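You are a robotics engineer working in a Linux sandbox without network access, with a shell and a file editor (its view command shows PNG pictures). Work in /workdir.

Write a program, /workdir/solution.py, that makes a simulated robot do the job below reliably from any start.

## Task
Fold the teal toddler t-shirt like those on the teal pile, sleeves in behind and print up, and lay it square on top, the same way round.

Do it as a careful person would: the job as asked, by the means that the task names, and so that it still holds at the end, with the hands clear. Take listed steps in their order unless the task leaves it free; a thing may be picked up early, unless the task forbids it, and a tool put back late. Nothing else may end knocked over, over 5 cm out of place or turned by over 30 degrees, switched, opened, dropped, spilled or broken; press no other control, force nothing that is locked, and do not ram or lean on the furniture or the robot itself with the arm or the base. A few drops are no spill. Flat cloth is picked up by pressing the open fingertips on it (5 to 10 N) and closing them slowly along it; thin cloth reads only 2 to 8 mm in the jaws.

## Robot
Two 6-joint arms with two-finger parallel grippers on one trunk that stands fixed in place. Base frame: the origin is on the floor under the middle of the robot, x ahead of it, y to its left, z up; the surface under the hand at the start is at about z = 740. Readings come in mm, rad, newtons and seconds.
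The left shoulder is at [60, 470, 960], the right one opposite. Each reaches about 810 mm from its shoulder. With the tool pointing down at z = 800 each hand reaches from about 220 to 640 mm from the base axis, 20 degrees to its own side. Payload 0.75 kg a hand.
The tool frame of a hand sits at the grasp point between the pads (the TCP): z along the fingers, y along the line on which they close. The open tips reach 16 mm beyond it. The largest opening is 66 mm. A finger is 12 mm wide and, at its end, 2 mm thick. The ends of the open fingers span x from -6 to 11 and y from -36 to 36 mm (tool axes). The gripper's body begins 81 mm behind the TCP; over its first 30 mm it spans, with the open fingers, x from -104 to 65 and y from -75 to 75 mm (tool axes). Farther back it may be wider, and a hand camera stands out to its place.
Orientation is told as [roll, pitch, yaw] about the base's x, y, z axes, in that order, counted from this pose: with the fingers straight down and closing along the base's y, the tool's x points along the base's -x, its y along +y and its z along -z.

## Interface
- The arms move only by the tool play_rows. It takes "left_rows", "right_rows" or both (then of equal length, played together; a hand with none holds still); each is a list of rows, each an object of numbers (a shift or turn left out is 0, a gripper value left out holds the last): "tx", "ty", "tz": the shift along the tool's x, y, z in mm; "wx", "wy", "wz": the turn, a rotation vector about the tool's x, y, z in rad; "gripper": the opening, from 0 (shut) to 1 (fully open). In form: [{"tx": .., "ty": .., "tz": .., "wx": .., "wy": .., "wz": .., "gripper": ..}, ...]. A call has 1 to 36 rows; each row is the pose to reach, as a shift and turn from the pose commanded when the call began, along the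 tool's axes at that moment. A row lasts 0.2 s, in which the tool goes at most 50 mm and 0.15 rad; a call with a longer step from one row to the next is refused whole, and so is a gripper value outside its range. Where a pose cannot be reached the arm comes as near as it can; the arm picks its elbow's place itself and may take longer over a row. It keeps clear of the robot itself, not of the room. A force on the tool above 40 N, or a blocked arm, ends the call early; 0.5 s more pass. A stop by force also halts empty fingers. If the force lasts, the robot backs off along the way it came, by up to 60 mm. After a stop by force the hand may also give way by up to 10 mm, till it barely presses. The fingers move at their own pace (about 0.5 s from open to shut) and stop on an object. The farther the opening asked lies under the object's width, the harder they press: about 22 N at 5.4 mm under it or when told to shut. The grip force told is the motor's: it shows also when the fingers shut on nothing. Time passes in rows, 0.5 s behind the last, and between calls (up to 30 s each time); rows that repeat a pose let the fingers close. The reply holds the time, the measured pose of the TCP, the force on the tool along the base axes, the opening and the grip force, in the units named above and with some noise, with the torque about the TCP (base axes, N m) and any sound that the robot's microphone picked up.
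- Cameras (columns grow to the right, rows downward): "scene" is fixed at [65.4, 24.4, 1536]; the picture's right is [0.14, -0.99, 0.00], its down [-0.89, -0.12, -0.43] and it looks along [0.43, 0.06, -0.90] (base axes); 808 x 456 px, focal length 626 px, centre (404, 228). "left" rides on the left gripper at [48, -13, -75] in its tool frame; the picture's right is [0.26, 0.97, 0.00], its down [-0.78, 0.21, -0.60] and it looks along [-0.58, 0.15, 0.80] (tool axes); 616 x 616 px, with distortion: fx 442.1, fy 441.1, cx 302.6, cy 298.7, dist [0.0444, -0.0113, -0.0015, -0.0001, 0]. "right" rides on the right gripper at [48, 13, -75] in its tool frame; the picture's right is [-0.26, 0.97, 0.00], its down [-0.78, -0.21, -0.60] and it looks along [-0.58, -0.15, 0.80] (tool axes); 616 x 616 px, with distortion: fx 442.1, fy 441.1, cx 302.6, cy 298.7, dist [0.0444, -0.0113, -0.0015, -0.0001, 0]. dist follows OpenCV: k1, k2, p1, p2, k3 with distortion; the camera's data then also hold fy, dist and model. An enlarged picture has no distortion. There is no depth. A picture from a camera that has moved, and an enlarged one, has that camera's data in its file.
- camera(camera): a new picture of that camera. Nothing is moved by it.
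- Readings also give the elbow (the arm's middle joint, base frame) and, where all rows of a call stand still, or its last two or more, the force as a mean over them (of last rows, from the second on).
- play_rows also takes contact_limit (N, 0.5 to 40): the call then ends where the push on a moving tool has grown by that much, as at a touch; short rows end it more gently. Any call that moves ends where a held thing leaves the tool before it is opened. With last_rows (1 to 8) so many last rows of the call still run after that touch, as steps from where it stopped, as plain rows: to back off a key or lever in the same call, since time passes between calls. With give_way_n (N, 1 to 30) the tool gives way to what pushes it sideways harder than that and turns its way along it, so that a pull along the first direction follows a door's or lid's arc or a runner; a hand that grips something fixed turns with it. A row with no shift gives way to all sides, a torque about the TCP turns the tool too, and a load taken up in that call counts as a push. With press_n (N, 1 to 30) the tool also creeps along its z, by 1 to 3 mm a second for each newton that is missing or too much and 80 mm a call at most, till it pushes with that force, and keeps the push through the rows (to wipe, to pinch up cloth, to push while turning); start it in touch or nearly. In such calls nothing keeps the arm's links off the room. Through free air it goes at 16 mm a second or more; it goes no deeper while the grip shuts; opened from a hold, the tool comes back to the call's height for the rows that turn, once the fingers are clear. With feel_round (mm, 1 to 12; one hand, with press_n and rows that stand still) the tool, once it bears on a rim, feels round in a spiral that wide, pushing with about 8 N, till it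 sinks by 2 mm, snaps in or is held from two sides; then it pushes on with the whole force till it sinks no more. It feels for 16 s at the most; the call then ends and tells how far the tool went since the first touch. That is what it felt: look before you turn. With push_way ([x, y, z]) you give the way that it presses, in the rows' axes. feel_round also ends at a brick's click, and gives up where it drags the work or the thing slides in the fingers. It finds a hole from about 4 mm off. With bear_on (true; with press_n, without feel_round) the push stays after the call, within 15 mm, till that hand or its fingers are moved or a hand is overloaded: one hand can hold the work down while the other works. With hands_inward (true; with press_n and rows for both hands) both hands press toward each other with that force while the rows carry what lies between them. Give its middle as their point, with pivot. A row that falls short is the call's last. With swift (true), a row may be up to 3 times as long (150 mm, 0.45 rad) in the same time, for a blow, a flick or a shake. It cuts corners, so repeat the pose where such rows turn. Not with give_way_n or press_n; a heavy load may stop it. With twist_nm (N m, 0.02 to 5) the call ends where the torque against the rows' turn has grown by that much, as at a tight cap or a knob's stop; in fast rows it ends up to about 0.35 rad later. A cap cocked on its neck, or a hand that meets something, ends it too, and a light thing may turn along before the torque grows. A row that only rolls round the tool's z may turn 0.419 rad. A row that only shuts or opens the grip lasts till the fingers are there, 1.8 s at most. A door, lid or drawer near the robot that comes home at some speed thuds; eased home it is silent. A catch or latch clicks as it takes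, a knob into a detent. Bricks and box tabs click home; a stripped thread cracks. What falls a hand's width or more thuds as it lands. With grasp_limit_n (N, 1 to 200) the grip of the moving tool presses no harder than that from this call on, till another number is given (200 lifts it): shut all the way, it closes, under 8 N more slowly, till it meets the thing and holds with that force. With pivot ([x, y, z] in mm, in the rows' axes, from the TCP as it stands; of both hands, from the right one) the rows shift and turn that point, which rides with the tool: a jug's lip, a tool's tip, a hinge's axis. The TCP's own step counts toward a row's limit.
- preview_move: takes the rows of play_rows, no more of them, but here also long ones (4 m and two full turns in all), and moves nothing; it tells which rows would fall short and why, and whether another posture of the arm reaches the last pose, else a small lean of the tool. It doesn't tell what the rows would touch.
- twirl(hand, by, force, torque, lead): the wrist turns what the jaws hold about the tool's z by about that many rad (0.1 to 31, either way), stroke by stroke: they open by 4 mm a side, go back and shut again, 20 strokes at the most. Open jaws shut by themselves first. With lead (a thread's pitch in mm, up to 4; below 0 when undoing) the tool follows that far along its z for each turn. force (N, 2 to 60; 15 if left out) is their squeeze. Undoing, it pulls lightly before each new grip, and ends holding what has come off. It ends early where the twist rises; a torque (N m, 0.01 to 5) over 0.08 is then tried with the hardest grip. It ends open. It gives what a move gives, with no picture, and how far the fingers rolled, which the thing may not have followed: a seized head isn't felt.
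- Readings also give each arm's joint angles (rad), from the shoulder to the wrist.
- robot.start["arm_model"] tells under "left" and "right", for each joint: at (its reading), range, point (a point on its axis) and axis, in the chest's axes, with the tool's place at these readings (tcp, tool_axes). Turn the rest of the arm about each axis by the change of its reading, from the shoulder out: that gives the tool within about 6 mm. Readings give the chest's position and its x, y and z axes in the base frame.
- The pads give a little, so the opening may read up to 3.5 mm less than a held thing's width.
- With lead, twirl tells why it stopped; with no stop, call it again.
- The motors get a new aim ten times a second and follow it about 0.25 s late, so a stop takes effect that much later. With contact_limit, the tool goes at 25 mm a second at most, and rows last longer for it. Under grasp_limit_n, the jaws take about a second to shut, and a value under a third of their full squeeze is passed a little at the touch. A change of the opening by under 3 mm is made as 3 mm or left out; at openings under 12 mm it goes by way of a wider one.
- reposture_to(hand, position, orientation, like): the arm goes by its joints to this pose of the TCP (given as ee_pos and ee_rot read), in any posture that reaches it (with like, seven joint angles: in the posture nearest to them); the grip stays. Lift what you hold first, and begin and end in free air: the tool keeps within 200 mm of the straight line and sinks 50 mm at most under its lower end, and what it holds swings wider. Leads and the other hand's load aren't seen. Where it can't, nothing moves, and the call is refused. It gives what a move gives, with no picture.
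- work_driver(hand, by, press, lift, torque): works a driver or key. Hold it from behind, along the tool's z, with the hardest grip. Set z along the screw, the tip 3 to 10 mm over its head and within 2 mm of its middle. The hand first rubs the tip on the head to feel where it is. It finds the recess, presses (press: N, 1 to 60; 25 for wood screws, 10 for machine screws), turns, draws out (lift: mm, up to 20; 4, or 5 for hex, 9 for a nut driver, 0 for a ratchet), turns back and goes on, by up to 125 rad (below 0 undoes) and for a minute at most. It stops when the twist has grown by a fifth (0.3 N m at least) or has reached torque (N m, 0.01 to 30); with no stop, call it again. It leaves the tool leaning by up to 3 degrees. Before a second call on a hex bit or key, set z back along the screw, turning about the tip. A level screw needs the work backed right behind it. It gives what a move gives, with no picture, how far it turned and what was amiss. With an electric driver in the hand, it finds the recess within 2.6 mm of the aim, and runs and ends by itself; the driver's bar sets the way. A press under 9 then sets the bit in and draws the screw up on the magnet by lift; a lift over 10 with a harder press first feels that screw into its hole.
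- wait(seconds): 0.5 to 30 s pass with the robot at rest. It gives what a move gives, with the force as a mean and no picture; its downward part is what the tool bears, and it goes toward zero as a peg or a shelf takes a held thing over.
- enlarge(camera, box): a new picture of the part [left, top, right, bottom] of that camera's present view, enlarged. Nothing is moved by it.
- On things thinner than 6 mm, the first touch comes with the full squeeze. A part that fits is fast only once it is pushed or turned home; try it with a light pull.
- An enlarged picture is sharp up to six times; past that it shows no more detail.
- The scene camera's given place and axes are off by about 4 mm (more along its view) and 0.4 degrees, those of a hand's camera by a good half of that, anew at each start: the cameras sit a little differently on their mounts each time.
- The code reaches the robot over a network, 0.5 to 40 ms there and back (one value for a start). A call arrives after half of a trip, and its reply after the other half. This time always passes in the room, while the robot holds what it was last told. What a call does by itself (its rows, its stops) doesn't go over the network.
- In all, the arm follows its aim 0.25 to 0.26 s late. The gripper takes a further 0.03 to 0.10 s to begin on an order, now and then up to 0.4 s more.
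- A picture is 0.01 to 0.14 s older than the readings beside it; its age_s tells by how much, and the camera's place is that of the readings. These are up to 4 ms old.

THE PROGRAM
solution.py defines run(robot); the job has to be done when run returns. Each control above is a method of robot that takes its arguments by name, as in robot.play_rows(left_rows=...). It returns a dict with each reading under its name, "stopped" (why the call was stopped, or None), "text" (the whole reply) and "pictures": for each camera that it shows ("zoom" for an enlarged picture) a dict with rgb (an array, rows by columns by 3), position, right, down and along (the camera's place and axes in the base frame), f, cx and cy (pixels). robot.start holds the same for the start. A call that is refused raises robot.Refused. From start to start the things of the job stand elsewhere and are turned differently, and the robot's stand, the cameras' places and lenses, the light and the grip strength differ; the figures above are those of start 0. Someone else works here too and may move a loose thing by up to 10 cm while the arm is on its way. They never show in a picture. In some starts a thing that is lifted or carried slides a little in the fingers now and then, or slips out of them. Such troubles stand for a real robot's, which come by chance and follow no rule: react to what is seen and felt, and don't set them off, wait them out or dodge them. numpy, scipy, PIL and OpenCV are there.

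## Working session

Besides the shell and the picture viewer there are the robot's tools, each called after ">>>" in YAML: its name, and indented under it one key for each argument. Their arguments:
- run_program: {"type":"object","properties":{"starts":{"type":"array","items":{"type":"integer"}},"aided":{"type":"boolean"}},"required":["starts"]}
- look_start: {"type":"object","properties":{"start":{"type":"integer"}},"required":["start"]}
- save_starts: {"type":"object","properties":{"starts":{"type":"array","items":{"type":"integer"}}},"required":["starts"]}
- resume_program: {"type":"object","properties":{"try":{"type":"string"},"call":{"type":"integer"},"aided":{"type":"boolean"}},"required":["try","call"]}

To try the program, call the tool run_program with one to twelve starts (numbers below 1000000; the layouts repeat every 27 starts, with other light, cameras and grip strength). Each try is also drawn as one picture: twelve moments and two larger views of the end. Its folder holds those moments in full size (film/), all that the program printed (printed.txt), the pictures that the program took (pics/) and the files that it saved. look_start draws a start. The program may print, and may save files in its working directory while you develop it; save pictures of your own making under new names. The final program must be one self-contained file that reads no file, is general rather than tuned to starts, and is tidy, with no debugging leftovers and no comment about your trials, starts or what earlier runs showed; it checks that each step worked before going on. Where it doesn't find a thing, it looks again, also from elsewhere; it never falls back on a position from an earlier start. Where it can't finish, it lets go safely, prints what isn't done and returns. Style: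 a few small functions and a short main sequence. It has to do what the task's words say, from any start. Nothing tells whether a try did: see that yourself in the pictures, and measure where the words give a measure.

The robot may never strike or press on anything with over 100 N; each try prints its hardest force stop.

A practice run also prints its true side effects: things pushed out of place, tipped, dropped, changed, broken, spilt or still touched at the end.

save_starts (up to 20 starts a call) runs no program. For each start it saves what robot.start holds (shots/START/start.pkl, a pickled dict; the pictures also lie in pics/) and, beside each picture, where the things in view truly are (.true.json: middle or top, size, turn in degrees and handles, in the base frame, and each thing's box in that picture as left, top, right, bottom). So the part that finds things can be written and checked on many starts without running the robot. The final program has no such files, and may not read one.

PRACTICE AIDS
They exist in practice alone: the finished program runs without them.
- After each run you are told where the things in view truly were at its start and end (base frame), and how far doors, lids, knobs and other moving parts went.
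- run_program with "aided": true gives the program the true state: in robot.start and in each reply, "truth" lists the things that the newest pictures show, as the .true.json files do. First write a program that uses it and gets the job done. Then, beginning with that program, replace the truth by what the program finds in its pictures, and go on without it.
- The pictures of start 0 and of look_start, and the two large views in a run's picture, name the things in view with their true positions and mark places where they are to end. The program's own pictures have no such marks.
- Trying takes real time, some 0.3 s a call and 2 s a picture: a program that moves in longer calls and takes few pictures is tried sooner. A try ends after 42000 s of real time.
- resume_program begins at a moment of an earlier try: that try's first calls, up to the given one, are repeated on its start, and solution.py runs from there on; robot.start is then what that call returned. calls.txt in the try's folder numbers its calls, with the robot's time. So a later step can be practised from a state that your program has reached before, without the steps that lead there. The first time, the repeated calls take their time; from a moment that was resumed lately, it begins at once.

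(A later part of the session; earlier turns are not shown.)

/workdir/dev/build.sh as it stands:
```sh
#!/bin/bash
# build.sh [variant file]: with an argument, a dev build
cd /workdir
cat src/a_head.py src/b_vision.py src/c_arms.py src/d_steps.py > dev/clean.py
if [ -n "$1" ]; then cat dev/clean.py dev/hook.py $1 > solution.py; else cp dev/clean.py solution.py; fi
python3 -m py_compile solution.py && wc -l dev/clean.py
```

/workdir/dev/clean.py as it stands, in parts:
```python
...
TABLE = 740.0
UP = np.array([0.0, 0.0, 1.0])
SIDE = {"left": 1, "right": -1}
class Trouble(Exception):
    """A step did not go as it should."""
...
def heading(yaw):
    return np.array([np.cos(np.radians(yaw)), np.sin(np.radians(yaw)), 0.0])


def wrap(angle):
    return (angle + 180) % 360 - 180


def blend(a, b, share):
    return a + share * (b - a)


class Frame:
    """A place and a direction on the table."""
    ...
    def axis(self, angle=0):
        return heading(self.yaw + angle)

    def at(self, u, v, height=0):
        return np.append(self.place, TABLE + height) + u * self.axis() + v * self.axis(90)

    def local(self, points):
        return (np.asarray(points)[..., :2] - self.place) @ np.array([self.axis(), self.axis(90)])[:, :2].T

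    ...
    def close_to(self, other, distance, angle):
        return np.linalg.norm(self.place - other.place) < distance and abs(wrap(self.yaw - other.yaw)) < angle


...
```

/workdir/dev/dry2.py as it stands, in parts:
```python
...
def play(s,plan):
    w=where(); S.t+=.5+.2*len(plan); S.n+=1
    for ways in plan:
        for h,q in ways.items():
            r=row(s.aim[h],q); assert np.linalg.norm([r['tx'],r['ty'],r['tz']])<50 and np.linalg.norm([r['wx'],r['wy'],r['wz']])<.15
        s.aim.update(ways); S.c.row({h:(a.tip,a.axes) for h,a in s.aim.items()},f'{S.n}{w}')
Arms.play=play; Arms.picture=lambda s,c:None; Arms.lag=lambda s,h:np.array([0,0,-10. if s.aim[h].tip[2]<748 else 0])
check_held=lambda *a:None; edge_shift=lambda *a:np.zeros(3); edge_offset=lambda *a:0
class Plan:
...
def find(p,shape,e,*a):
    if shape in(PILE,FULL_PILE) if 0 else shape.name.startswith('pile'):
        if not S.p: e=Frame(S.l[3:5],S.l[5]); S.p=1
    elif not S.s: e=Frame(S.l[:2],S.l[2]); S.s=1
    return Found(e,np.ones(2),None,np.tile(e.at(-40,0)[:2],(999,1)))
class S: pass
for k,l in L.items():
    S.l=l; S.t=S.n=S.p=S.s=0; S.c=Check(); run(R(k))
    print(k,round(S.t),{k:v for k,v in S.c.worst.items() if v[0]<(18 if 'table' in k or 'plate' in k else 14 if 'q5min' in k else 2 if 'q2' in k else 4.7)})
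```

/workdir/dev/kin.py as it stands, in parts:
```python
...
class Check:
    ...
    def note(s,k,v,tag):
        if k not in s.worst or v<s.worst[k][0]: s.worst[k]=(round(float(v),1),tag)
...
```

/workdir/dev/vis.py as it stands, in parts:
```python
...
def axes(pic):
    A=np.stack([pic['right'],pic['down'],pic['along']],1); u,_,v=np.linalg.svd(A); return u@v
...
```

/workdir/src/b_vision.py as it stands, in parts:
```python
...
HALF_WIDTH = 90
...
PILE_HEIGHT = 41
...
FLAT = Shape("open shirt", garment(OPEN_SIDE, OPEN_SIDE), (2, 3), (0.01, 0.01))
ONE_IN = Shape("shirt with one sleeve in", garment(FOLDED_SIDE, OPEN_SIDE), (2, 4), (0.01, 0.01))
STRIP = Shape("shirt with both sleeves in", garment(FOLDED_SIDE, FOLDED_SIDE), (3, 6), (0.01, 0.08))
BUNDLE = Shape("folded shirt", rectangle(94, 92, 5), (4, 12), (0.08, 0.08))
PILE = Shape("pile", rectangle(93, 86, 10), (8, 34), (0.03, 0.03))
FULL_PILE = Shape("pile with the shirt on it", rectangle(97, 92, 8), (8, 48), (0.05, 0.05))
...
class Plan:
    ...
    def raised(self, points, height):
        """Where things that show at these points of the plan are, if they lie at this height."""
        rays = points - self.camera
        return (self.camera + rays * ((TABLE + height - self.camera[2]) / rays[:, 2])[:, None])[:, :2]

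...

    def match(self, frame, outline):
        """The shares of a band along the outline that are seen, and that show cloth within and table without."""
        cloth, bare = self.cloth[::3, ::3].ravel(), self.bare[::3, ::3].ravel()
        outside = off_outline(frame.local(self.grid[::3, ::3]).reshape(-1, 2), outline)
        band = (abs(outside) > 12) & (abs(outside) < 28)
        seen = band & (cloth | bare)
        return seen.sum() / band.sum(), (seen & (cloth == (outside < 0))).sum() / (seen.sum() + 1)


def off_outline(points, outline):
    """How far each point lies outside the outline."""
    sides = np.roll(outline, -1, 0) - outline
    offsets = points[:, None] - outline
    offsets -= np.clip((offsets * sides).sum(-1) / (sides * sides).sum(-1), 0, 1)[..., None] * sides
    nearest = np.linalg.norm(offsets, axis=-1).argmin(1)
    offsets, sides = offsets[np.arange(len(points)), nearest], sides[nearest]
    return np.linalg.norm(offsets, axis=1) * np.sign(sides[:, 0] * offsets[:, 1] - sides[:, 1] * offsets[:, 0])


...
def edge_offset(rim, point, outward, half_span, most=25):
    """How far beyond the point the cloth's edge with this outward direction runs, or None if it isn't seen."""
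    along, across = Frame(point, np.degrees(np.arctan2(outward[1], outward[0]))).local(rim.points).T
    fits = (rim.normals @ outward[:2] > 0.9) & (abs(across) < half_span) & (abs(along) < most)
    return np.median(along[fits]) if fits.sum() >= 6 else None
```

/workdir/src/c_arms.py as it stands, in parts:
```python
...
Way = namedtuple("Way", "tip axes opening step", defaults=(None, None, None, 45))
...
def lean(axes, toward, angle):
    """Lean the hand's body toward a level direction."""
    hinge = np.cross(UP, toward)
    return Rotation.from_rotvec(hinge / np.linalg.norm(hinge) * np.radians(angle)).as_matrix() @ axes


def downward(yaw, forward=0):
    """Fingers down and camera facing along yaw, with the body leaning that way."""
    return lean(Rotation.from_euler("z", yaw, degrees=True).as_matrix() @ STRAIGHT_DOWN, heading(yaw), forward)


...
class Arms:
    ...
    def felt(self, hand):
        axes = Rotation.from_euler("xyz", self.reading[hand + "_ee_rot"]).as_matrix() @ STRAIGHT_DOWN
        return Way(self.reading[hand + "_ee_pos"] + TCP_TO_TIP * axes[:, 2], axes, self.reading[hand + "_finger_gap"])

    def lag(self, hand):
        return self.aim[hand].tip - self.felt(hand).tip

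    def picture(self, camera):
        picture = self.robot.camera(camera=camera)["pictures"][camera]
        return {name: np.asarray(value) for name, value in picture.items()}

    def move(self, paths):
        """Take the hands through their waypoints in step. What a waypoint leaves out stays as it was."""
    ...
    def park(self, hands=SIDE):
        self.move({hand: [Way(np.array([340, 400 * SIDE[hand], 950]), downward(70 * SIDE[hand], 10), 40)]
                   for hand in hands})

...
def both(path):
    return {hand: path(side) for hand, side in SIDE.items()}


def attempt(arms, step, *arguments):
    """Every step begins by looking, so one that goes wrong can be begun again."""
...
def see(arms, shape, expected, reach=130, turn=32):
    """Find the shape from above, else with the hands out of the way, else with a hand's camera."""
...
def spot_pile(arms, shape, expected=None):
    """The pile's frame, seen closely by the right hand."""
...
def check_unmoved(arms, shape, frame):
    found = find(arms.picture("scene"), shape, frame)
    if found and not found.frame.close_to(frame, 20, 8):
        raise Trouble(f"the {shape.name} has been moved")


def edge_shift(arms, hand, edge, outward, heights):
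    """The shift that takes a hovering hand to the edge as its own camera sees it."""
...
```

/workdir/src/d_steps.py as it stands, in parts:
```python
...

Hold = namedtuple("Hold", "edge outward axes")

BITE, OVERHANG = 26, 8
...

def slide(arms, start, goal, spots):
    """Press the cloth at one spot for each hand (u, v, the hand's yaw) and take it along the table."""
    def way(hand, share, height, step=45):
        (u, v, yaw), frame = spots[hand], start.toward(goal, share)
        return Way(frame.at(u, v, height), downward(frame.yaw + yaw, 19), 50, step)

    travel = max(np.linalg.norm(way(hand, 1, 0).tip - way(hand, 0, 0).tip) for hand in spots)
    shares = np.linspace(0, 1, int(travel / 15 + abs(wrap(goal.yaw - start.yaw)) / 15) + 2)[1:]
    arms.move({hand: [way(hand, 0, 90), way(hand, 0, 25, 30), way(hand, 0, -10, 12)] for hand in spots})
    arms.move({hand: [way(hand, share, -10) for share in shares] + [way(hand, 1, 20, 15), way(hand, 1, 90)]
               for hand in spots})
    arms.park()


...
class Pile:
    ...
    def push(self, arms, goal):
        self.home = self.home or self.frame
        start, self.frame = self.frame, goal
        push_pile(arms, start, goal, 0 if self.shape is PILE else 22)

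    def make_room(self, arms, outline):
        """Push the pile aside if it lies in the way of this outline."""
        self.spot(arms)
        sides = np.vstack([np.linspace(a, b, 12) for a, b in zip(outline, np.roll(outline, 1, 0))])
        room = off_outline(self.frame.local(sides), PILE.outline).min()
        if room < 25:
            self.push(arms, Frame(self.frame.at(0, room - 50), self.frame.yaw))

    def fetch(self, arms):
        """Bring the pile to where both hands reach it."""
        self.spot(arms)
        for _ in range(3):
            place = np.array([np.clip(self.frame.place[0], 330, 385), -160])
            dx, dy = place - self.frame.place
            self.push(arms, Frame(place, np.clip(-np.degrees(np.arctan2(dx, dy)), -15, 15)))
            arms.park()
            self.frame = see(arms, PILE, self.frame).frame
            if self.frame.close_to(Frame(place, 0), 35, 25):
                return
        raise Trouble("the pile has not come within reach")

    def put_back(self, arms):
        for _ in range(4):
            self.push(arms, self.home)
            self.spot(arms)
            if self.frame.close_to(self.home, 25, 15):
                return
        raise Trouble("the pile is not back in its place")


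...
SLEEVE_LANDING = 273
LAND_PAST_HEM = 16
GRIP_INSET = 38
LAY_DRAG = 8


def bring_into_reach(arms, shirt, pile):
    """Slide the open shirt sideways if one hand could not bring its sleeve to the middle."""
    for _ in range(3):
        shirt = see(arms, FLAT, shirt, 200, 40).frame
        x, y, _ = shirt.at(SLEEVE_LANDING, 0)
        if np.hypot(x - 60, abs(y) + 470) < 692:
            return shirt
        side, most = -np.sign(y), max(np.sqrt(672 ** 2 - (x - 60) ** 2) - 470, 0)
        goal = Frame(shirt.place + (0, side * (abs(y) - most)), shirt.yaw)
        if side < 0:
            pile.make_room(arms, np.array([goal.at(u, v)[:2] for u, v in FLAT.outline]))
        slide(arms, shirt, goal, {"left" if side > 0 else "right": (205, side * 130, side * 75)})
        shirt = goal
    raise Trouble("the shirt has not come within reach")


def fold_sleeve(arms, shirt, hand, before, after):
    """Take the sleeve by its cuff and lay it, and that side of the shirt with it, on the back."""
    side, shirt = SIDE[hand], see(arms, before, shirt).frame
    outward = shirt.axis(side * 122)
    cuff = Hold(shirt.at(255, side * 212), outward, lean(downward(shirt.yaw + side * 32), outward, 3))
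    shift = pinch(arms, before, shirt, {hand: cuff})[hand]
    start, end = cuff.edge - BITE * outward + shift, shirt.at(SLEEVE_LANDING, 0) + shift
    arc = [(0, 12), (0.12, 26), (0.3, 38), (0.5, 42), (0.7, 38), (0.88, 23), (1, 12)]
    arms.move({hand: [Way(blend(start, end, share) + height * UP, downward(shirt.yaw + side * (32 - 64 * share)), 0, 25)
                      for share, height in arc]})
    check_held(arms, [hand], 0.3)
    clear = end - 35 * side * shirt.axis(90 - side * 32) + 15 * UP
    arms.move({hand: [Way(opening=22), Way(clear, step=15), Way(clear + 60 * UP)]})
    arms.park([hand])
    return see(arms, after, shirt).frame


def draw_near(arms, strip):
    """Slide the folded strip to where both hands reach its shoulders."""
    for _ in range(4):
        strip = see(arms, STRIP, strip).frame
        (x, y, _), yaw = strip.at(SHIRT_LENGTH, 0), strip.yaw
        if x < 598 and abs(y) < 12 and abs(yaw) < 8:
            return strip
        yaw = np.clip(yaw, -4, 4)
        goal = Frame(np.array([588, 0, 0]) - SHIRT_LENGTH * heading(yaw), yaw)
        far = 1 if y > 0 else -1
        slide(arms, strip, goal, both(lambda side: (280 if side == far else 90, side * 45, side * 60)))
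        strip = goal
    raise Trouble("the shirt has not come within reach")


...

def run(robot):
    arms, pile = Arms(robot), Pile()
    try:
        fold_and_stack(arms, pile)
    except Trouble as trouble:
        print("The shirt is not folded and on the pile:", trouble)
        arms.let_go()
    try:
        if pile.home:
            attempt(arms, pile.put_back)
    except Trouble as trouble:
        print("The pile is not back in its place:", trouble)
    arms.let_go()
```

View /workdir/m.png

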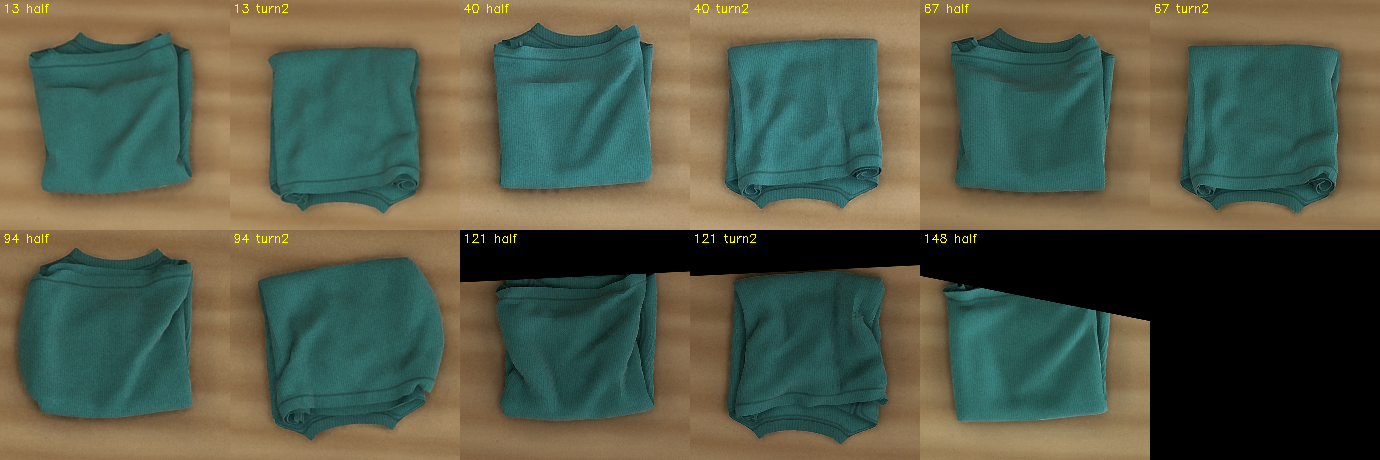

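```bash
cd /workdir; cp src/d_steps.py dev/d_steps_N.py; python3 - <<'E'
s=open('src/b_vision.py').read()
a=s.index('    def match(self'); b=s.index('def off_outline')
s=s[:a]+'''    def match(self, frame, outline):
        """The shares of a band along the outline that are seen, and that show cloth within and table without."""
        cells, cloth, bare = self.grid[::3, ::3].reshape(-1, 3), self.cloth[::3, ::3].ravel(), self.bare[::3, ::3].ravel()
        outside = np.min([off_outline(frame.local(self.raised(cells, height)), outline) for height in self.heights], 0)
        band = (abs(outside) > 12) & (abs(outside) < 28)
        seen = band & (cloth | bare)
        return seen.sum() / band.sum(), (seen & (cloth == (outside < 0))).sum() / (seen.sum() + 1)


'''+s[b:]
open('src/b_vision.py','w').write(s)

s=open('src/c_arms.py').read()
s=s.replace('''    def picture(self, camera):''','''    def pressing(self, hand):
        return self.reading[hand + "_contact_force"][2]

    def picture(self, camera):''')
open('src/c_arms.py','w').write(s)

s=open('src/d_steps.py').read()
a=s.index('Hold = namedtuple'); b=s.index('def slide(')
s=s[:a]+'''Hold = namedtuple("Hold", "edge outward axes bite")

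OVERHANG = 8


def check_held(arms, hands, least):
    if min(arms.felt(hand).opening for hand in hands) < least:
        raise Trouble("the cloth is not in the fingers")


def pinch(arms, shape, frame, holds):
    """Press the open fingers down astride an edge and draw the outer one in. Returns how far off the edges were."""
    middle = {hand: hold.edge + hold.outward * (OVERHANG - hold.bite) / 2 for hand, hold in holds.items()}
    hover = 10 + 2 * shape.heights[1]
    arms.move({hand: [Way(middle[hand] + 70 * UP, hold.axes, hold.bite + OVERHANG),
                      Way(middle[hand] + hover * UP, step=25)] for hand, hold in holds.items()})
    check_unmoved(arms, shape, frame)
    shift = {hand: edge_shift(arms, hand, hold.edge, hold.outward, shape.heights) for hand, hold in holds.items()}
    spot = {hand: middle[hand] + shift[hand] + arms.lag(hand) * (1, 1, 0) for hand in holds}
    arms.move({hand: [Way(spot[hand] + (hover - 4) * UP), Way(spot[hand] - 12 * UP, step=10), Way()] for hand in holds})
    for _ in range(2):
        light = [hand for hand in holds if arms.pressing(hand) < 10.5]
        if light:
            arms.move({hand: [Way(arms.aim[hand].tip - 5 * UP), Way()] for hand in light})
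    arms.move({hand: [Way(arms.aim[hand].tip - hold.outward * (hold.bite + OVERHANG) / 2, opening=0, step=4.5), Way()]
               for hand, hold in holds.items()})
    check_held(arms, holds, 1)
    return shift


def facing_out(frame, side, forward=16):
    """A hand that closes along the frame's u and leans away from the other hand."""
    return downward(np.clip((frame.yaw + 90) % 180 - 90 + side * 90, -97, 97), forward)


'''+s[b:]
s=s.replace('''def slide(arms, start, goal, spots):''','''def slide(arms, start, goal, spots, forward=19, opening=50):''').replace("downward(frame.yaw + yaw, 19), 50, step)","downward(frame.yaw + yaw, forward), opening, step)")
s=s.replace("lean(downward(shirt.yaw + side * 32), outward, 3))","lean(downward(shirt.yaw + side * 32), outward, 3), 26)").replace("cuff.edge - BITE * outward","cuff.edge - cuff.bite * outward")
s=s.replace('''        self.spot(arms)
        sides =''','''        self.frame = self.frame or spot_pile(arms, self.shape)
        sides =''').replace('''        if room < 25:
''','''        if room < 25:
            self.spot(arms)
''')
s=s.replace("np.clip(self.frame.place[0], 330, 385), -160]","np.clip(self.frame.place[0] - 60, 340, 360), -140]").replace("-15, 15)))","-5, 18)))")
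s=s.replace('''        for _ in range(4):
            self.push(arms, self.home)
            self.spot(arms)
            if self.frame.close_to(self.home, 25, 15):
                return
''','''        for _ in range(4):
            self.spot(arms)
            if self.frame.close_to(self.home, 32, 18):
                return
            self.push(arms, self.home)
''')
s=s.replace('''LAND_PAST_HEM = 16
GRIP_INSET = 38
LAY_DRAG = 8
''','''HEM_INSET = 15
LAND_SHORT = 22
ONE_HAND_TURN = False
FOLD_BITE, FOLD_INSET, FOLD_LEAN = 32, 20, 8
LAY_BEYOND, LAY_DIP = 20, 12
''')
a=s.index('def draw_near('); b=s.index('def run(robot)')
s=s[:a]+'''def centre(arms, strip, pile):
    """Slide the strip to where both hands reach its hem and its collar."""
    for _ in range(4):
        strip = see(arms, STRIP, strip).frame
        yaw = np.clip(strip.yaw, -10, 10)
        goal = Frame((280 + abs(yaw), -200 * heading(yaw)[1]), yaw)
        if strip.close_to(goal, 22, 5) and strip.place[0] > goal.place[0] - 14:
            return strip
        pile.make_room(arms, STRIP, goal)
        far = 1 if strip.at(250, 0)[1] > 0 else -1
        slide(arms, strip, goal, both(lambda side: (250 if side == far else 80, side * 45, side * 65)))
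        strip = goal
    raise Trouble("the shirt has not come within reach")


def fold_in_half(arms, strip):
    """Lift the hem and lay it on the shoulders."""
    found = see(arms, STRIP, strip)
    strip, back, bite = found.frame, found.frame.axis(180), 26
    v = HALF_WIDTH * found.scale[1] - HEM_INSET
    hem = -(edge_offset(found.rim, strip.at(0, 0), back, 70) or 0)
    shift = pinch(arms, STRIP, strip, both(lambda side: Hold(strip.at(hem, side * v), back,
                                                             lean(facing_out(strip, side), back, 2), bite)))
    for_hands = Frame(strip.at(hem, 0) + np.mean(list(shift.values()), 0), strip.yaw)

    def way(side, u, height, step=20, wider=2):
        return Way(for_hands.at(u, side * (v + wider), height), facing_out(strip, side), step=step)

    top = bite + 10
    arms.move(both(lambda side: [way(side, bite, 12), way(side, top, 70, 25), way(side, top, 210)]))
    check_held(arms, SIDE, 0.5)
    arms.picture("scene")
    neck = 493 - np.mean([arms.felt(hand).tip[2] - TABLE for hand in SIDE]) - 8
    end = neck - LAND_SHORT
    arc = [(0.1, 175), (0.3, 150), (0.6, 112), (0.85, 62), (1, 22)]
    arms.move(both(lambda side: [way(side, blend(top, end, share), height) for share, height in arc]))
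    arms.move(both(lambda side: [Way(opening=22), way(side, end + 25, 20, 15, 8), way(side, end + 25, 80, 45, 8)]))
    arms.park()
    return see(arms, BUNDLE, Frame(strip.at(hem + neck - 90, 0), strip.yaw)).frame


def turn_round(arms, bundle):
    """Turn the folded shirt on the table till its collar points to the robot."""
    ready = Frame((335, 115), 180)
    for _ in range(5):
        bundle = see(arms, BUNDLE, bundle, turn=44).frame
        if bundle.close_to(ready, 35, 12):
            return bundle
        turn = wrap(ready.yaw - bundle.yaw)
        if ONE_HAND_TURN:
            goal = Frame(ready.place, bundle.yaw + turn * 0.999)
            slide(arms, bundle, goal, {"left": (0, 0, -45 - turn / 2 - bundle.yaw)}, 0, 66)
        else:
            goal = Frame((385, 30), bundle.yaw + turn / 2) if abs(turn) > 100 else ready
            angle = 90 - wrap(goal.yaw - bundle.yaw) / 2 - bundle.yaw
            u, v, _ = 64 * heading(angle)
            slide(arms, bundle, goal, {"left": (u, v, angle - 28), "right": (-u, -v, angle - 152)})
        bundle = goal
    raise Trouble("the shirt has not turned round")


def lay_on_pile(arms, bundle, pile):
    """Lift the shirt by its fold and lay it on the pile from the collar onward, which turns its print up."""
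    target, found = see(arms, PILE, pile.frame).frame, see(arms, BUNDLE, bundle)
    bundle, (length, width) = Frame(found.frame.place, wrap(found.frame.yaw + 180)), BUNDLE.outline.max(0) * found.scale
    v, ahead = width - FOLD_INSET, bundle.axis()
    shift = pinch(arms, BUNDLE, bundle, both(lambda side: Hold(bundle.at(length, side * v), ahead,
                                                               lean(facing_out(bundle, side), ahead, FOLD_LEAN), FOLD_BITE)))
    offset, grip = np.mean(list(shift.values()), 0), length - FOLD_BITE
    hanging = length + grip

    def way(side, frame, u, height, step=15, wider=2):
        return Way(frame.at(u, side * (v + wider), height) + offset, facing_out(frame, side), step=step)

    clear = hanging + PILE_HEIGHT + 30
    lift = [(0, 15), (0.1, 0.45 * hanging), (0.3, 0.8 * hanging), (0.45, clear)]
    arms.move(both(lambda side: [way(side, bundle, grip - share * hanging, height, 20) for share, height in lift]))
    check_held(arms, SIDE, 0.5)
    arms.picture("scene")
    first, end = length + LAY_BEYOND, -grip
    arms.move(both(lambda side: [way(side, target, first, clear), Way(), Way()]))
    arms.picture("scene")
    arc = [(first, hanging - LAY_DIP), (end + hanging, hanging - LAY_DIP - 8), (end + 25, 20), (end, 14)]
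    arms.move(both(lambda side: [way(side, target, u, PILE_HEIGHT + height) for u, height in arc]))
    arms.picture("scene")
    pile.frame, pile.shape = target, FULL_PILE
    arms.move(both(lambda side: [Way(opening=24), way(side, target, end - 28, PILE_HEIGHT + 16, 12, 8),
                                 way(side, target, end - 28, PILE_HEIGHT + 90, 30, 8)]))
    arms.park()
    find(arms.picture("scene"), FULL_PILE, target)


def fold_and_stack(arms, pile):
    arms.park()
    shirt = attempt(arms, bring_into_reach, Frame((235, 50), 0), pile)
    shirt = attempt(arms, fold_sleeve, shirt, "left", FLAT, ONE_IN)
    shirt = attempt(arms, fold_sleeve, shirt, "right", ONE_IN, STRIP)
    shirt = attempt(arms, centre, shirt, pile)
    bundle = attempt(arms, fold_in_half, shirt)
    bundle = attempt(arms, turn_round, bundle)
    attempt(arms, pile.fetch)
    attempt(arms, lay_on_pile, bundle, pile)


'''+s[b:]
s=s.replace("pile.make_room(arms, np.array([goal.at(u, v)[:2] for u, v in FLAT.outline]))","pile.make_room(arms, FLAT, goal)")
s=s.replace('''    def make_room(self, arms, outline):
        """Push the pile aside if it lies in the way of this outline."""
''','''    def make_room(self, arms, shape, frame):
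        """Push the pile aside if it lies where this shape is to go."""
        outline = np.array([frame.at(u, v) for u, v in shape.outline])
''')
open('src/d_steps.py','w').write(s)
s=open('dev/dry2.py').read()
s=s.replace("check_held=lambda","Arms.pressing=lambda s,h:12; check_held=lambda").replace("class S: pass","class S: pass\nfor a in sys.argv[1:]: exec(a)")
open('dev/dry2.py','w').write(s)
E
dev/build.sh; python3 dev/dry2.py | sed 's/_into_reach//g; s/.push.push_pile//g'; python3 dev/dry2.py ONE_HAND_TURN=True | grep turn_round
```

```text
670 dev/clean.py
0 145 {'left plate': (9.6, '45lay_on_pile'), 'right plate': (2.8, '33turn_round.slide')}
1 146 {'left q5min': (12.0, '33turn_round.slide'), 'left plate': (-1.4, '33turn_round.slide'), 'right plate': (9.6, '45lay_on_pile')}
2 139 {'left plate': (10.1, '41lay_on_pile'), 'right roll': (4.3, '30turn_round.slide'), 'right plate': (-1.4, '30turn_round.slide')}
3 144 {'left plate': (10.9, '42lay_on_pile'), 'right plate': (-0.1, '30turn_round.slide')}
4 139 {'left q5min': (12.1, '30turn_round.slide'), 'left plate': (-0.7, '30turn_round.slide'), 'right plate': (11.6, '42lay_on_pile')}
5 141 {'left plate': (9.6, '42lay_on_pile'), 'right plate': (1.3, '30turn_round.slide')}
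6 142 {'left plate': (9.7, '42lay_on_pile'), 'right plate': (3.5, '30turn_round.slide')}
7 156 {'left q5min': (12.9, '36turn_round.slide'), 'left plate': (4.2, '36turn_round.slide')}
8 138 {'left plate': (9.6, '42lay_on_pile'), 'left table': (17.2, '17centre.slide'), 'right plate': (4.2, '30turn_round.slide')}
9 142 {'left plate': (9.6, '42lay_on_pile'), 'left table': (17.2, '17centre.slide'), 'right plate': (4.2, '30turn_round.slide')}
10 147 {'left q5min': (12.9, '33turn_round.slide'), 'left plate': (4.2, '33turn_round.slide')}
11 146 {'left q5min': (12.1, '33turn_round.slide'), 'left plate': (-0.7, '33turn_round.slide')}
12 142 {'left q5min': (12.9, '30turn_round.slide'), 'left plate': (4.2, '30turn_round.slide'), 'right table': (17.2, '17centre.slide')}
13 139 {'left plate': (10.9, '42lay_on_pile'), 'right roll': (3.5, '30turn_round.slide'), 'right plate': (-2.8, '30turn_round.slide')}
20 151 {'left plate': (10.0, '45lay_on_pile'), 'right plate': (4.2, '33turn_round.slide')}
21 154 {'left q5min': (12.9, '36turn_round.slide'), 'left plate': (4.2, '36turn_round.slide'), 'right plate': (0.4, '39fetch'), 'right table': (6.2, '7bring.slide')}
22 144 {'left q5min': (12.9, '30turn_round.slide'), 'left plate': (4.2, '30turn_round.slide'), 'right table': (17.2, '17centre.slide')}
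23 155 {'left plate': (9.6, '48lay_on_pile'), 'left table': (17.2, '23centre.slide'), 'right plate': (2.4, '51put_back')}
```

```bash
cd /workdir; python3 - <<'E'
s=open('src/d_steps.py').read()
s=s.replace("ready = Frame((335, 115), 180)","ready = Frame((360, 122), 170)").replace("340, 360), -140]","348, 360), -140]")
s=s.replace("lean(facing_out(bundle, side), ahead, FOLD_LEAN)","lean(facing_out(bundle, side, 20), ahead, FOLD_LEAN)")
open('src/d_steps.py','w').write(s)
s=open('dev/dry2.py').read()
s=s.replace("s.aim.update(ways); ","s.aim.update(ways); [S.c.note(h+' lean',-np.degrees(np.arccos(-a.axes[2,2]))+40,f'{S.n}{w}') for h,a in ways.items()]; ")
s=s.replace("18 if 'table' in k or 'plate' in k else","15 if 'table' in k or 'plate' in k else")
open('dev/dry2.py','w').write(s)
E
dev/build.sh; python3 dev/dry2.py | sed 's/_into_reach//g; s/.push.push_pile//g'| grep -v '{}'; python3 dev/dry2.py ONE_HAND_TURN=True | grep turn_round
```

```text
670 dev/clean.py
0 145 {'left plate': (9.6, '45lay_on_pile'), 'right plate': (12.4, '23fold_in_half.pinch')}
1 145 {'left lean': (4.0, '43lay_on_pile'), 'right plate': (10.2, '45lay_on_pile')}
2 139 {'left plate': (10.1, '41lay_on_pile')}
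3 143 {'left plate': (11.6, '42lay_on_pile'), 'right plate': (5.3, '46put_back')}
4 138 {'left plate': (10.9, '42lay_on_pile'), 'right plate': (11.6, '42lay_on_pile')}
5 141 {'left plate': (9.6, '42lay_on_pile')}
6 142 {'left plate': (9.7, '42lay_on_pile'), 'right plate': (12.1, '20fold_in_half.pinch')}
7 155 {'left plate': (9.6, '48lay_on_pile')}
8 137 {'left plate': (10.2, '42lay_on_pile'), 'right plate': (11.8, '20fold_in_half.pinch')}
9 143 {'left plate': (9.6, '42lay_on_pile'), 'right plate': (11.8, '20fold_in_half.pinch')}
10 147 {'left plate': (9.6, '45lay_on_pile')}
11 146 {'left plate': (9.6, '45lay_on_pile')}
12 141 {'left plate': (9.6, '42lay_on_pile')}
13 139 {'left plate': (14.5, '42lay_on_pile'), 'right plate': (10.8, '42lay_on_pile')}
20 151 {'left plate': (10.0, '45lay_on_pile'), 'right plate': (11.8, '23fold_in_half.pinch')}
21 153 {'left lean': (4.0, '46lay_on_pile'), 'left plate': (11.8, '26fold_in_half.pinch'), 'right plate': (-2.5, '39fetch'), 'right table': (6.2, '7bring.slide')}
22 143 {'left plate': (9.6, '42lay_on_pile')}
23 155 {'left plate': (9.6, '48lay_on_pile'), 'right plate': (11.8, '26fold_in_half.pinch')}/workdir/dev/dry2.py:22: RuntimeWarning: invalid value encountered in arccos
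  s.aim.update(ways); [S.c.note(h+' lean',-np.degrees(np.arccos(-a.axes[2,2]))+40,f'{S.n}{w}') for h,a in ways.items()]; S.c.row({h:(a.tip,a.axes) for h,a in s.aim.items()},f'{S.n}{w}')
/workdir/dev/dry2.py:22: RuntimeWarning: invalid value encountered in arccos
  s.aim.update(ways); [S.c.note(h+' lean',-np.degrees(np.arccos(-a.axes[2,2]))+40,f'{S.n}{w}') for h,a in ways.items()]; S.c.row({h:(a.tip,a.axes) for h,a in s.aim.items()},f'{S.n}{w}')
```

```bash
cd /workdir; python3 - <<'E'
s=open('src/d_steps.py').read()
s=s.replace("(280 + abs(yaw),","(284 + abs(yaw),")
s=s.replace('''        return Way(frame.at(u, side * (v + wider), height) + offset, facing_out(frame, side), step=step)
''','''        axes = lean(facing_out(frame, side), frame.axis(), 6 * (u < 0))
        return Way(frame.at(u, side * (v + wider), height) + offset, axes, step=step)
''')
open('src/d_steps.py','w').write(s)
E
cat > dev/v1.py <<'E'
def VARIANT(n):
    k=n%27
    b,d=[(20,12),(5,4),(30,20)][k//2%3]
    return dict(ONE_HAND_TURN=bool(k%2),LAY_BEYOND=b,LAY_DIP=d)
E
dev/build.sh dev/v1.py;  python3 dev/dry2.py 2>&1| sed 's/_into_reach//g; s/.push.push_pile//g'| grep -v '{}\|arccos'
```

```text
671 dev/clean.py
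1 145 {'left lean': (4.0, '43lay_on_pile')}
3 144 {'right plate': (5.3, '46put_back')}
8 137 {'left table': (14.6, '17centre.slide')}
9 143 {'left table': (14.6, '17centre.slide')}
12 141 {'right table': (14.6, '17centre.slide')}
21 153 {'left lean': (4.0, '46lay_on_pile'), 'right plate': (-2.5, '39fetch'), 'right table': (6.2, '7bring.slide')}
22 143 {'right table': (14.6, '17centre.slide')}
23 155 {'left table': (14.6, '23centre.slide')}
```

>>> run_program:
  starts: [56,57,58,59,60,61,62,63,64,65,66,67]
  aided: true

```text
start 56: the program ran to its end; ended at 166 s after 88 calls; force stops 0; side effects: none; picture: runs/026_start56/film.png
truly, at the start (base frame, mm): teal toddler t-shirt middle [454.0, 43.0, 742.0], its own corners (two of the hem, then the upper outer ends) [[244.0, -101.0, 742.0], [254.0, 200.0, 743.0], [562.0, 270.0, 743.0], [548.0, -190.0, 743.0]], the middle of its top edge [634.0, 37.0, 742.0], 100% lying open; folded teal t-shirt middle [424.0, -363.0, 770.0], turned -79.0 degrees; folded teal t-shirt middle [429.0, -354.0, 750.0], turned -82.0 degrees
truly, at the end (base frame, mm): teal toddler t-shirt middle [393.0, -380.0, 793.0], its own corners (two of the hem, then the upper outer ends) [[471.0, -282.0, 770.0], [476.0, -450.0, 787.0], [408.0, -347.0, 791.0], [436.0, -404.0, 797.0]], the middle of its top edge [490.0, -389.0, 782.0], 31% lying open; folded teal t-shirt middle [405.0, -381.0, 770.0], turned -88.0 degrees; folded teal t-shirt middle [414.0, -368.0, 750.0], turned -84.0 degrees

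start 57: the program ran to its end; ended at 91 s after 59 calls; force stops 0; side effects: none; picture: runs/026_start57/film.png
truly, at the start (base frame, mm): teal toddler t-shirt middle [435.0, -54.0, 742.0], its own corners (two of the hem, then the upper outer ends) [[220.0, -191.0, 742.0], [241.0, 110.0, 742.0], [551.0, 168.0, 743.0], [520.0, -291.0, 743.0]], the middle of its top edge [614.0, -67.0, 742.0], 100% lying open; folded teal t-shirt middle [339.0, -520.0, 770.0], turned -61.0 degrees; folded teal t-shirt middle [339.0, -513.0, 750.0], turned -63.0 degrees
truly, at the end (base frame, mm): teal toddler t-shirt middle [472.0, -3.0, 752.0], its own corners (two of the hem, then the upper outer ends) [[568.0, -84.0, 757.0], [577.0, 66.0, 752.0], [477.0, -14.0, 753.0], [484.0, 28.0, 749.0]], the middle of its top edge [565.0, -7.0, 742.0], 29% lying open; folded teal t-shirt middle [339.0, -520.0, 770.0], turned -61.0 degrees; folded teal t-shirt middle [339.0, -513.0, 750.0], turned -63.0 degrees
The shirt is not folded and on the pile: a place is out of reach

start 58: the program ran to its end; ended at 159 s after 87 calls; force stops 0; side effects: none; picture: runs/026_start58/film.png
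truly, at the start (base frame, mm): teal toddler t-shirt middle [442.0, 28.0, 742.0], its own corners (two of the hem, then the upper outer ends) [[244.0, -132.0, 742.0], [230.0, 169.0, 743.0], [532.0, 263.0, 743.0], [554.0, -197.0, 743.0]], the middle of its top edge [622.0, 37.0, 742.0], 100% lying open; folded teal t-shirt middle [357.0, -430.0, 770.0], turned -92.0 degrees; folded teal t-shirt middle [363.0, -425.0, 750.0], turned -95.0 degrees
truly, at the end (base frame, mm): teal toddler t-shirt middle [348.0, -425.0, 789.0], its own corners (two of the hem, then the upper outer ends) [[447.0, -343.0, 787.0], [416.0, -534.0, 759.0], [385.0, -407.0, 798.0], [378.0, -461.0, 786.0]], the middle of its top edge [448.0, -444.0, 783.0], 33% lying open; folded teal t-shirt middle [360.0, -418.0, 770.0], turned -96.0 degrees; folded teal t-shirt middle [367.0, -420.0, 750.0], turned -96.0 degrees

start 59: the program ran to its end; ended at 92 s after 59 calls; force stops 0; side effects: none; picture: runs/026_start59/film.png
truly, at the start (base frame, mm): teal toddler t-shirt middle [438.0, 50.0, 742.0], its own corners (two of the hem, then the upper outer ends) [[217.0, -77.0, 742.0], [251.0, 222.0, 742.0], [564.0, 267.0, 743.0], [512.0, -191.0, 743.0]], the middle of its top edge [617.0, 29.0, 742.0], 100% lying open; folded teal t-shirt middle [454.0, -429.0, 770.0], turned -81.0 degrees; folded teal t-shirt middle [459.0, -420.0, 750.0], turned -84.0 degrees
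truly, at the end (base frame, mm): teal toddler t-shirt middle [483.0, -1.0, 752.0], its own corners (two of the hem, then the upper outer ends) [[576.0, -71.0, 749.0], [583.0, 61.0, 754.0], [491.0, -16.0, 755.0], [506.0, 18.0, 763.0]], the middle of its top edge [578.0, -13.0, 742.0], 29% lying open; folded teal t-shirt middle [454.0, -429.0, 770.0], turned -81.0 degrees; folded teal t-shirt middle [459.0, -420.0, 750.0], turned -84.0 degrees
The shirt is not folded and on the pile: a place is out of reach

start 60: the program ran to its end; ended at 153 s after 87 calls; force stops 0; side effects: none; picture: runs/026_start60/film.png
truly, at the start (base frame, mm): teal toddler t-shirt middle [413.0, -26.0, 742.0], its own corners (two of the hem, then the upper outer ends) [[187.0, -142.0, 742.0], [234.0, 155.0, 742.0], [549.0, 186.0, 743.0], [477.0, -269.0, 743.0]], the middle of its top edge [591.0, -54.0, 742.0], 100% lying open; folded teal t-shirt middle [439.0, -407.0, 770.0], turned -62.0 degrees; folded teal t-shirt middle [440.0, -399.0, 750.0], turned -64.0 degrees
truly, at the end (base frame, mm): teal toddler t-shirt middle [442.0, -413.0, 794.0], its own corners (two of the hem, then the upper outer ends) [[452.0, -270.0, 773.0], [511.0, -418.0, 799.0], [476.0, -380.0, 794.0], [482.0, -430.0, 798.0]], the middle of its top edge [534.0, -389.0, 783.0], 31% lying open; folded teal t-shirt middle [440.0, -402.0, 770.0], turned -66.0 degrees; folded teal t-shirt middle [448.0, -392.0, 750.0], turned -65.0 degrees

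start 61: the program ran to its end; ended at 133 s after 73 calls; force stops 0; side effects: none; picture: runs/026_start61/film.png
truly, at the start (base frame, mm): teal toddler t-shirt middle [454.0, 134.0, 742.0], its own corners (two of the hem, then the upper outer ends) [[307.0, -72.0, 742.0], [213.0, 214.0, 743.0], [479.0, 385.0, 743.0], [622.0, -53.0, 743.0]], the middle of its top edge [626.0, 190.0, 742.0], 100% lying open; folded teal t-shirt middle [421.0, -275.0, 770.0], turned -58.0 degrees; folded teal t-shirt middle [421.0, -270.0, 750.0], turned -61.0 degrees
truly, at the end (base frame, mm): teal toddler t-shirt middle [482.0, -10.0, 751.0], its own corners (two of the hem, then the upper outer ends) [[586.0, -68.0, 758.0], [574.0, 89.0, 742.0], [492.0, -31.0, 753.0], [501.0, 29.0, 753.0]], the middle of its top edge [575.0, -5.0, 742.0], 30% lying open; folded teal t-shirt middle [412.0, -273.0, 770.0], turned -55.0 degrees; folded teal t-shirt middle [422.0, -280.0, 750.0], turned -58.0 degrees
The shirt is not folded and on the pile: a place is out of reach

start 62: the program ran to its end; ended at 157 s after 87 calls; force stops 0; side effects: none; picture: runs/026_start62/film.png
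truly, at the start (base frame, mm): teal toddler t-shirt middle [420.0, 64.0, 742.0], its own corners (two of the hem, then the upper outer ends) [[191.0, -46.0, 742.0], [246.0, 250.0, 742.0], [561.0, 272.0, 743.0], [477.0, -181.0, 743.0]], the middle of its top edge [597.0, 31.0, 742.0], 100% lying open; folded teal t-shirt middle [368.0, -359.0, 770.0], turned -86.0 degrees; folded teal t-shirt middle [374.0, -353.0, 750.0], turned -89.0 degrees
truly, at the end (base frame, mm): teal toddler t-shirt middle [349.0, -367.0, 790.0], its own corners (two of the hem, then the upper outer ends) [[424.0, -231.0, 743.0], [410.0, -421.0, 783.0], [377.0, -363.0, 793.0], [381.0, -412.0, 795.0]], the middle of its top edge [439.0, -392.0, 786.0], 33% lying open; folded teal t-shirt middle [349.0, -365.0, 770.0], turned -94.0 degrees; folded teal t-shirt middle [357.0, -363.0, 750.0], turned -95.0 degrees

start 63: the program ran to its end; ended at 87 s after 53 calls; force stops 0; side effects: none; picture: runs/026_start63/film.png
truly, at the start (base frame, mm): teal toddler t-shirt middle [438.0, 72.0, 742.0], its own corners (two of the hem, then the upper outer ends) [[192.0, 8.0, 742.0], [303.0, 288.0, 742.0], [617.0, 249.0, 743.0], [448.0, -179.0, 743.0]], the middle of its top edge [606.0, 6.0, 742.0], 100% lying open
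truly, at the end (base frame, mm): teal toddler t-shirt middle [371.0, 134.0, 752.0], its own corners (two of the hem, then the upper outer ends) [[280.0, 184.0, 762.0], [280.0, 56.0, 760.0], [351.0, 159.0, 752.0], [324.0, 124.0, 748.0]], the middle of its top edge [274.0, 142.0, 742.0], 29% lying open; folded teal t-shirt middle [463.0, -377.0, 770.0], turned -70.0 degrees; folded teal t-shirt middle [466.0, -366.0, 750.0], turned -73.0 degrees
The shirt is not folded and on the pile: a place is out of reach

start 64: the program ran to its end; ended at 201 s after 133 calls; force stops 0; side effects: pressed pile was pushed out of place; picture: runs/026_start64/film.png
truly, at the start (base frame, mm): teal toddler t-shirt middle [444.0, 47.0, 742.0], its own corners (two of the hem, then the upper outer ends) [[303.0, -165.0, 742.0], [201.0, 119.0, 742.0], [461.0, 298.0, 743.0], [618.0, -135.0, 743.0]], the middle of its top edge [614.0, 108.0, 742.0], 100% lying open; folded teal t-shirt middle [440.0, -382.0, 770.0], turned -74.0 degrees; folded teal t-shirt middle [443.0, -372.0, 750.0], turned -76.0 degrees
truly, at the end (base frame, mm): teal toddler t-shirt middle [344.0, -143.0, 788.0], its own corners (two of the hem, then the upper outer ends) [[353.0, 10.0, 751.0], [467.0, -180.0, 780.0], [367.0, -131.0, 794.0], [376.0, -159.0, 786.0]], the middle of its top edge [436.0, -113.0, 788.0], 35% lying open; folded teal t-shirt middle [359.0, -132.0, 770.0], turned -67.0 degrees; folded teal t-shirt middle [369.0, -137.0, 750.0], turned -69.0 degrees
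The pile is not back in its place: the pile with the shirt on it is not to be seen

start 65: the program ran to its end; ended at 109 s after 63 calls; force stops 0; side effects: none; picture: runs/026_start65/film.png
truly, at the start (base frame, mm): teal toddler t-shirt middle [437.0, 115.0, 742.0], its own corners (two of the hem, then the upper outer ends) [[239.0, -45.0, 742.0], [225.0, 256.0, 742.0], [527.0, 350.0, 743.0], [549.0, -110.0, 743.0]], the middle of its top edge [617.0, 124.0, 742.0], 100% lying open; folded teal t-shirt middle [446.0, -387.0, 770.0], turned -96.0 degrees; folded teal t-shirt middle [451.0, -383.0, 750.0], turned -99.0 degrees
truly, at the end (base frame, mm): teal toddler t-shirt middle [485.0, -6.0, 752.0], its own corners (two of the hem, then the upper outer ends) [[580.0, -55.0, 758.0], [585.0, 62.0, 752.0], [495.0, -38.0, 755.0], [501.0, 24.0, 759.0]], the middle of its top edge [579.0, -4.0, 742.0], 29% lying open; folded teal t-shirt middle [446.0, -387.0, 770.0], turned -96.0 degrees; folded teal t-shirt middle [451.0, -383.0, 750.0], turned -99.0 degrees
The shirt is not folded and on the pile: a place is out of reach

start 66: the program ran to its end; ended at 155 s after 87 calls; force stops 0; side effects: none; picture: runs/026_start66/film.png
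truly, at the start (base frame, mm): teal toddler t-shirt middle [415.0, -52.0, 742.0], its own corners (two of the hem, then the upper outer ends) [[242.0, -239.0, 742.0], [185.0, 57.0, 742.0], [470.0, 193.0, 743.0], [558.0, -259.0, 743.0]], the middle of its top edge [591.0, -18.0, 742.0], 100% lying open
truly, at the end (base frame, mm): teal toddler t-shirt middle [386.0, -461.0, 794.0], its own corners (two of the hem, then the upper outer ends) [[466.0, -380.0, 787.0], [448.0, -547.0, 790.0], [447.0, -468.0, 793.0], [424.0, -471.0, 786.0]], the middle of its top edge [486.0, -463.0, 782.0], 31% lying open; folded teal t-shirt middle [391.0, -454.0, 770.0], turned -94.0 degrees; folded teal t-shirt middle [396.0, -456.0, 750.0], turned -95.0 degrees

start 67: the program ran to its end; ended at 91 s after 59 calls; force stops 0; side effects: none; picture: runs/026_start67/film.png
truly, at the start (base frame, mm): teal toddler t-shirt middle [460.0, 15.0, 742.0], its own corners (two of the hem, then the upper outer ends) [[256.0, -137.0, 742.0], [254.0, 164.0, 742.0], [559.0, 246.0, 743.0], [563.0, -214.0, 743.0]], the middle of its top edge [640.0, 17.0, 742.0], 100% lying open; folded teal t-shirt middle [333.0, -415.0, 770.0], turned -75.0 degrees
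truly, at the end (base frame, mm): teal toddler t-shirt middle [484.0, -12.0, 752.0], its own corners (two of the hem, then the upper outer ends) [[576.0, -77.0, 758.0], [575.0, 48.0, 768.0], [506.0, -41.0, 758.0], [510.0, 16.0, 753.0]], the middle of its top edge [579.0, -15.0, 742.0], 28% lying open; folded teal t-shirt middle [333.0, -415.0, 770.0], turned -75.0 degrees; folded teal t-shirt middle [337.0, -405.0, 750.0], turned -77.0 degrees
The shirt is not folded and on the pile: a place is out of reach
```

```bash
cd /workdir; grep -h -m1 'out of reach, ' runs/026*/log.txt | cut -c1-330; python3 dev/g.py 026 56,58,60,62,64,66 'fold_in_half,turn_round,*_s_lay_on_pile:0,*_s_lay_on_pile:1,*_s_lay_on_pile:2,lay_on_pile' 6 260 150
```

```text
#47 t=70.1 turn_round.slide L [475  -5 730] e=[-68 206 164] F=[-11   7  -1] g=55.0/0  left hand out of reach, approached as far as the arm can: row 11 (row 11: joint 6 at its end (1 is at the shoulder); short by 23.0 mm and 0.14 rad)
#47 t=70.3 turn_round.slide L [490  -6 730] e=[-75 201 162] F=[-10   7  -1] g=53.4/0  left hand out of reach, approached as far as the arm can: row 11 (row 11: joint 6 at its end (1 is at the shoulder); short by 18.0 mm and 0.122 rad)
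#55 t=92.9 turn_round.slide L [490  -4 730] e=[-77 209 161] F=[-9  7  0] g=53.2/0  left hand out of reach, approached as far as the arm can: row 11 (row 11: joint 6 at its end (1 is at the shoulder); short by 14.0 mm and 0.087 rad)
#51 t=83.2 turn_round.slide L [488  -3 730] e=[-75 204 164] F=[-8  7  1] g=54.5/0  left hand out of reach, approached as far as the arm can: row 11 (row 11: joint 6 at its end (1 is at the shoulder); short by 24.0 mm and 0.14 rad)
#47 t=68.6 turn_round.slide L [488  -7 730] e=[-74 203 163] F=[-10   7   1] g=53.5/0  left hand out of reach, approached as far as the arm can: row 11 (row 11: joint 6 at its end (1 is at the shoulder); short by 21.0 mm and 0.122 rad)
```

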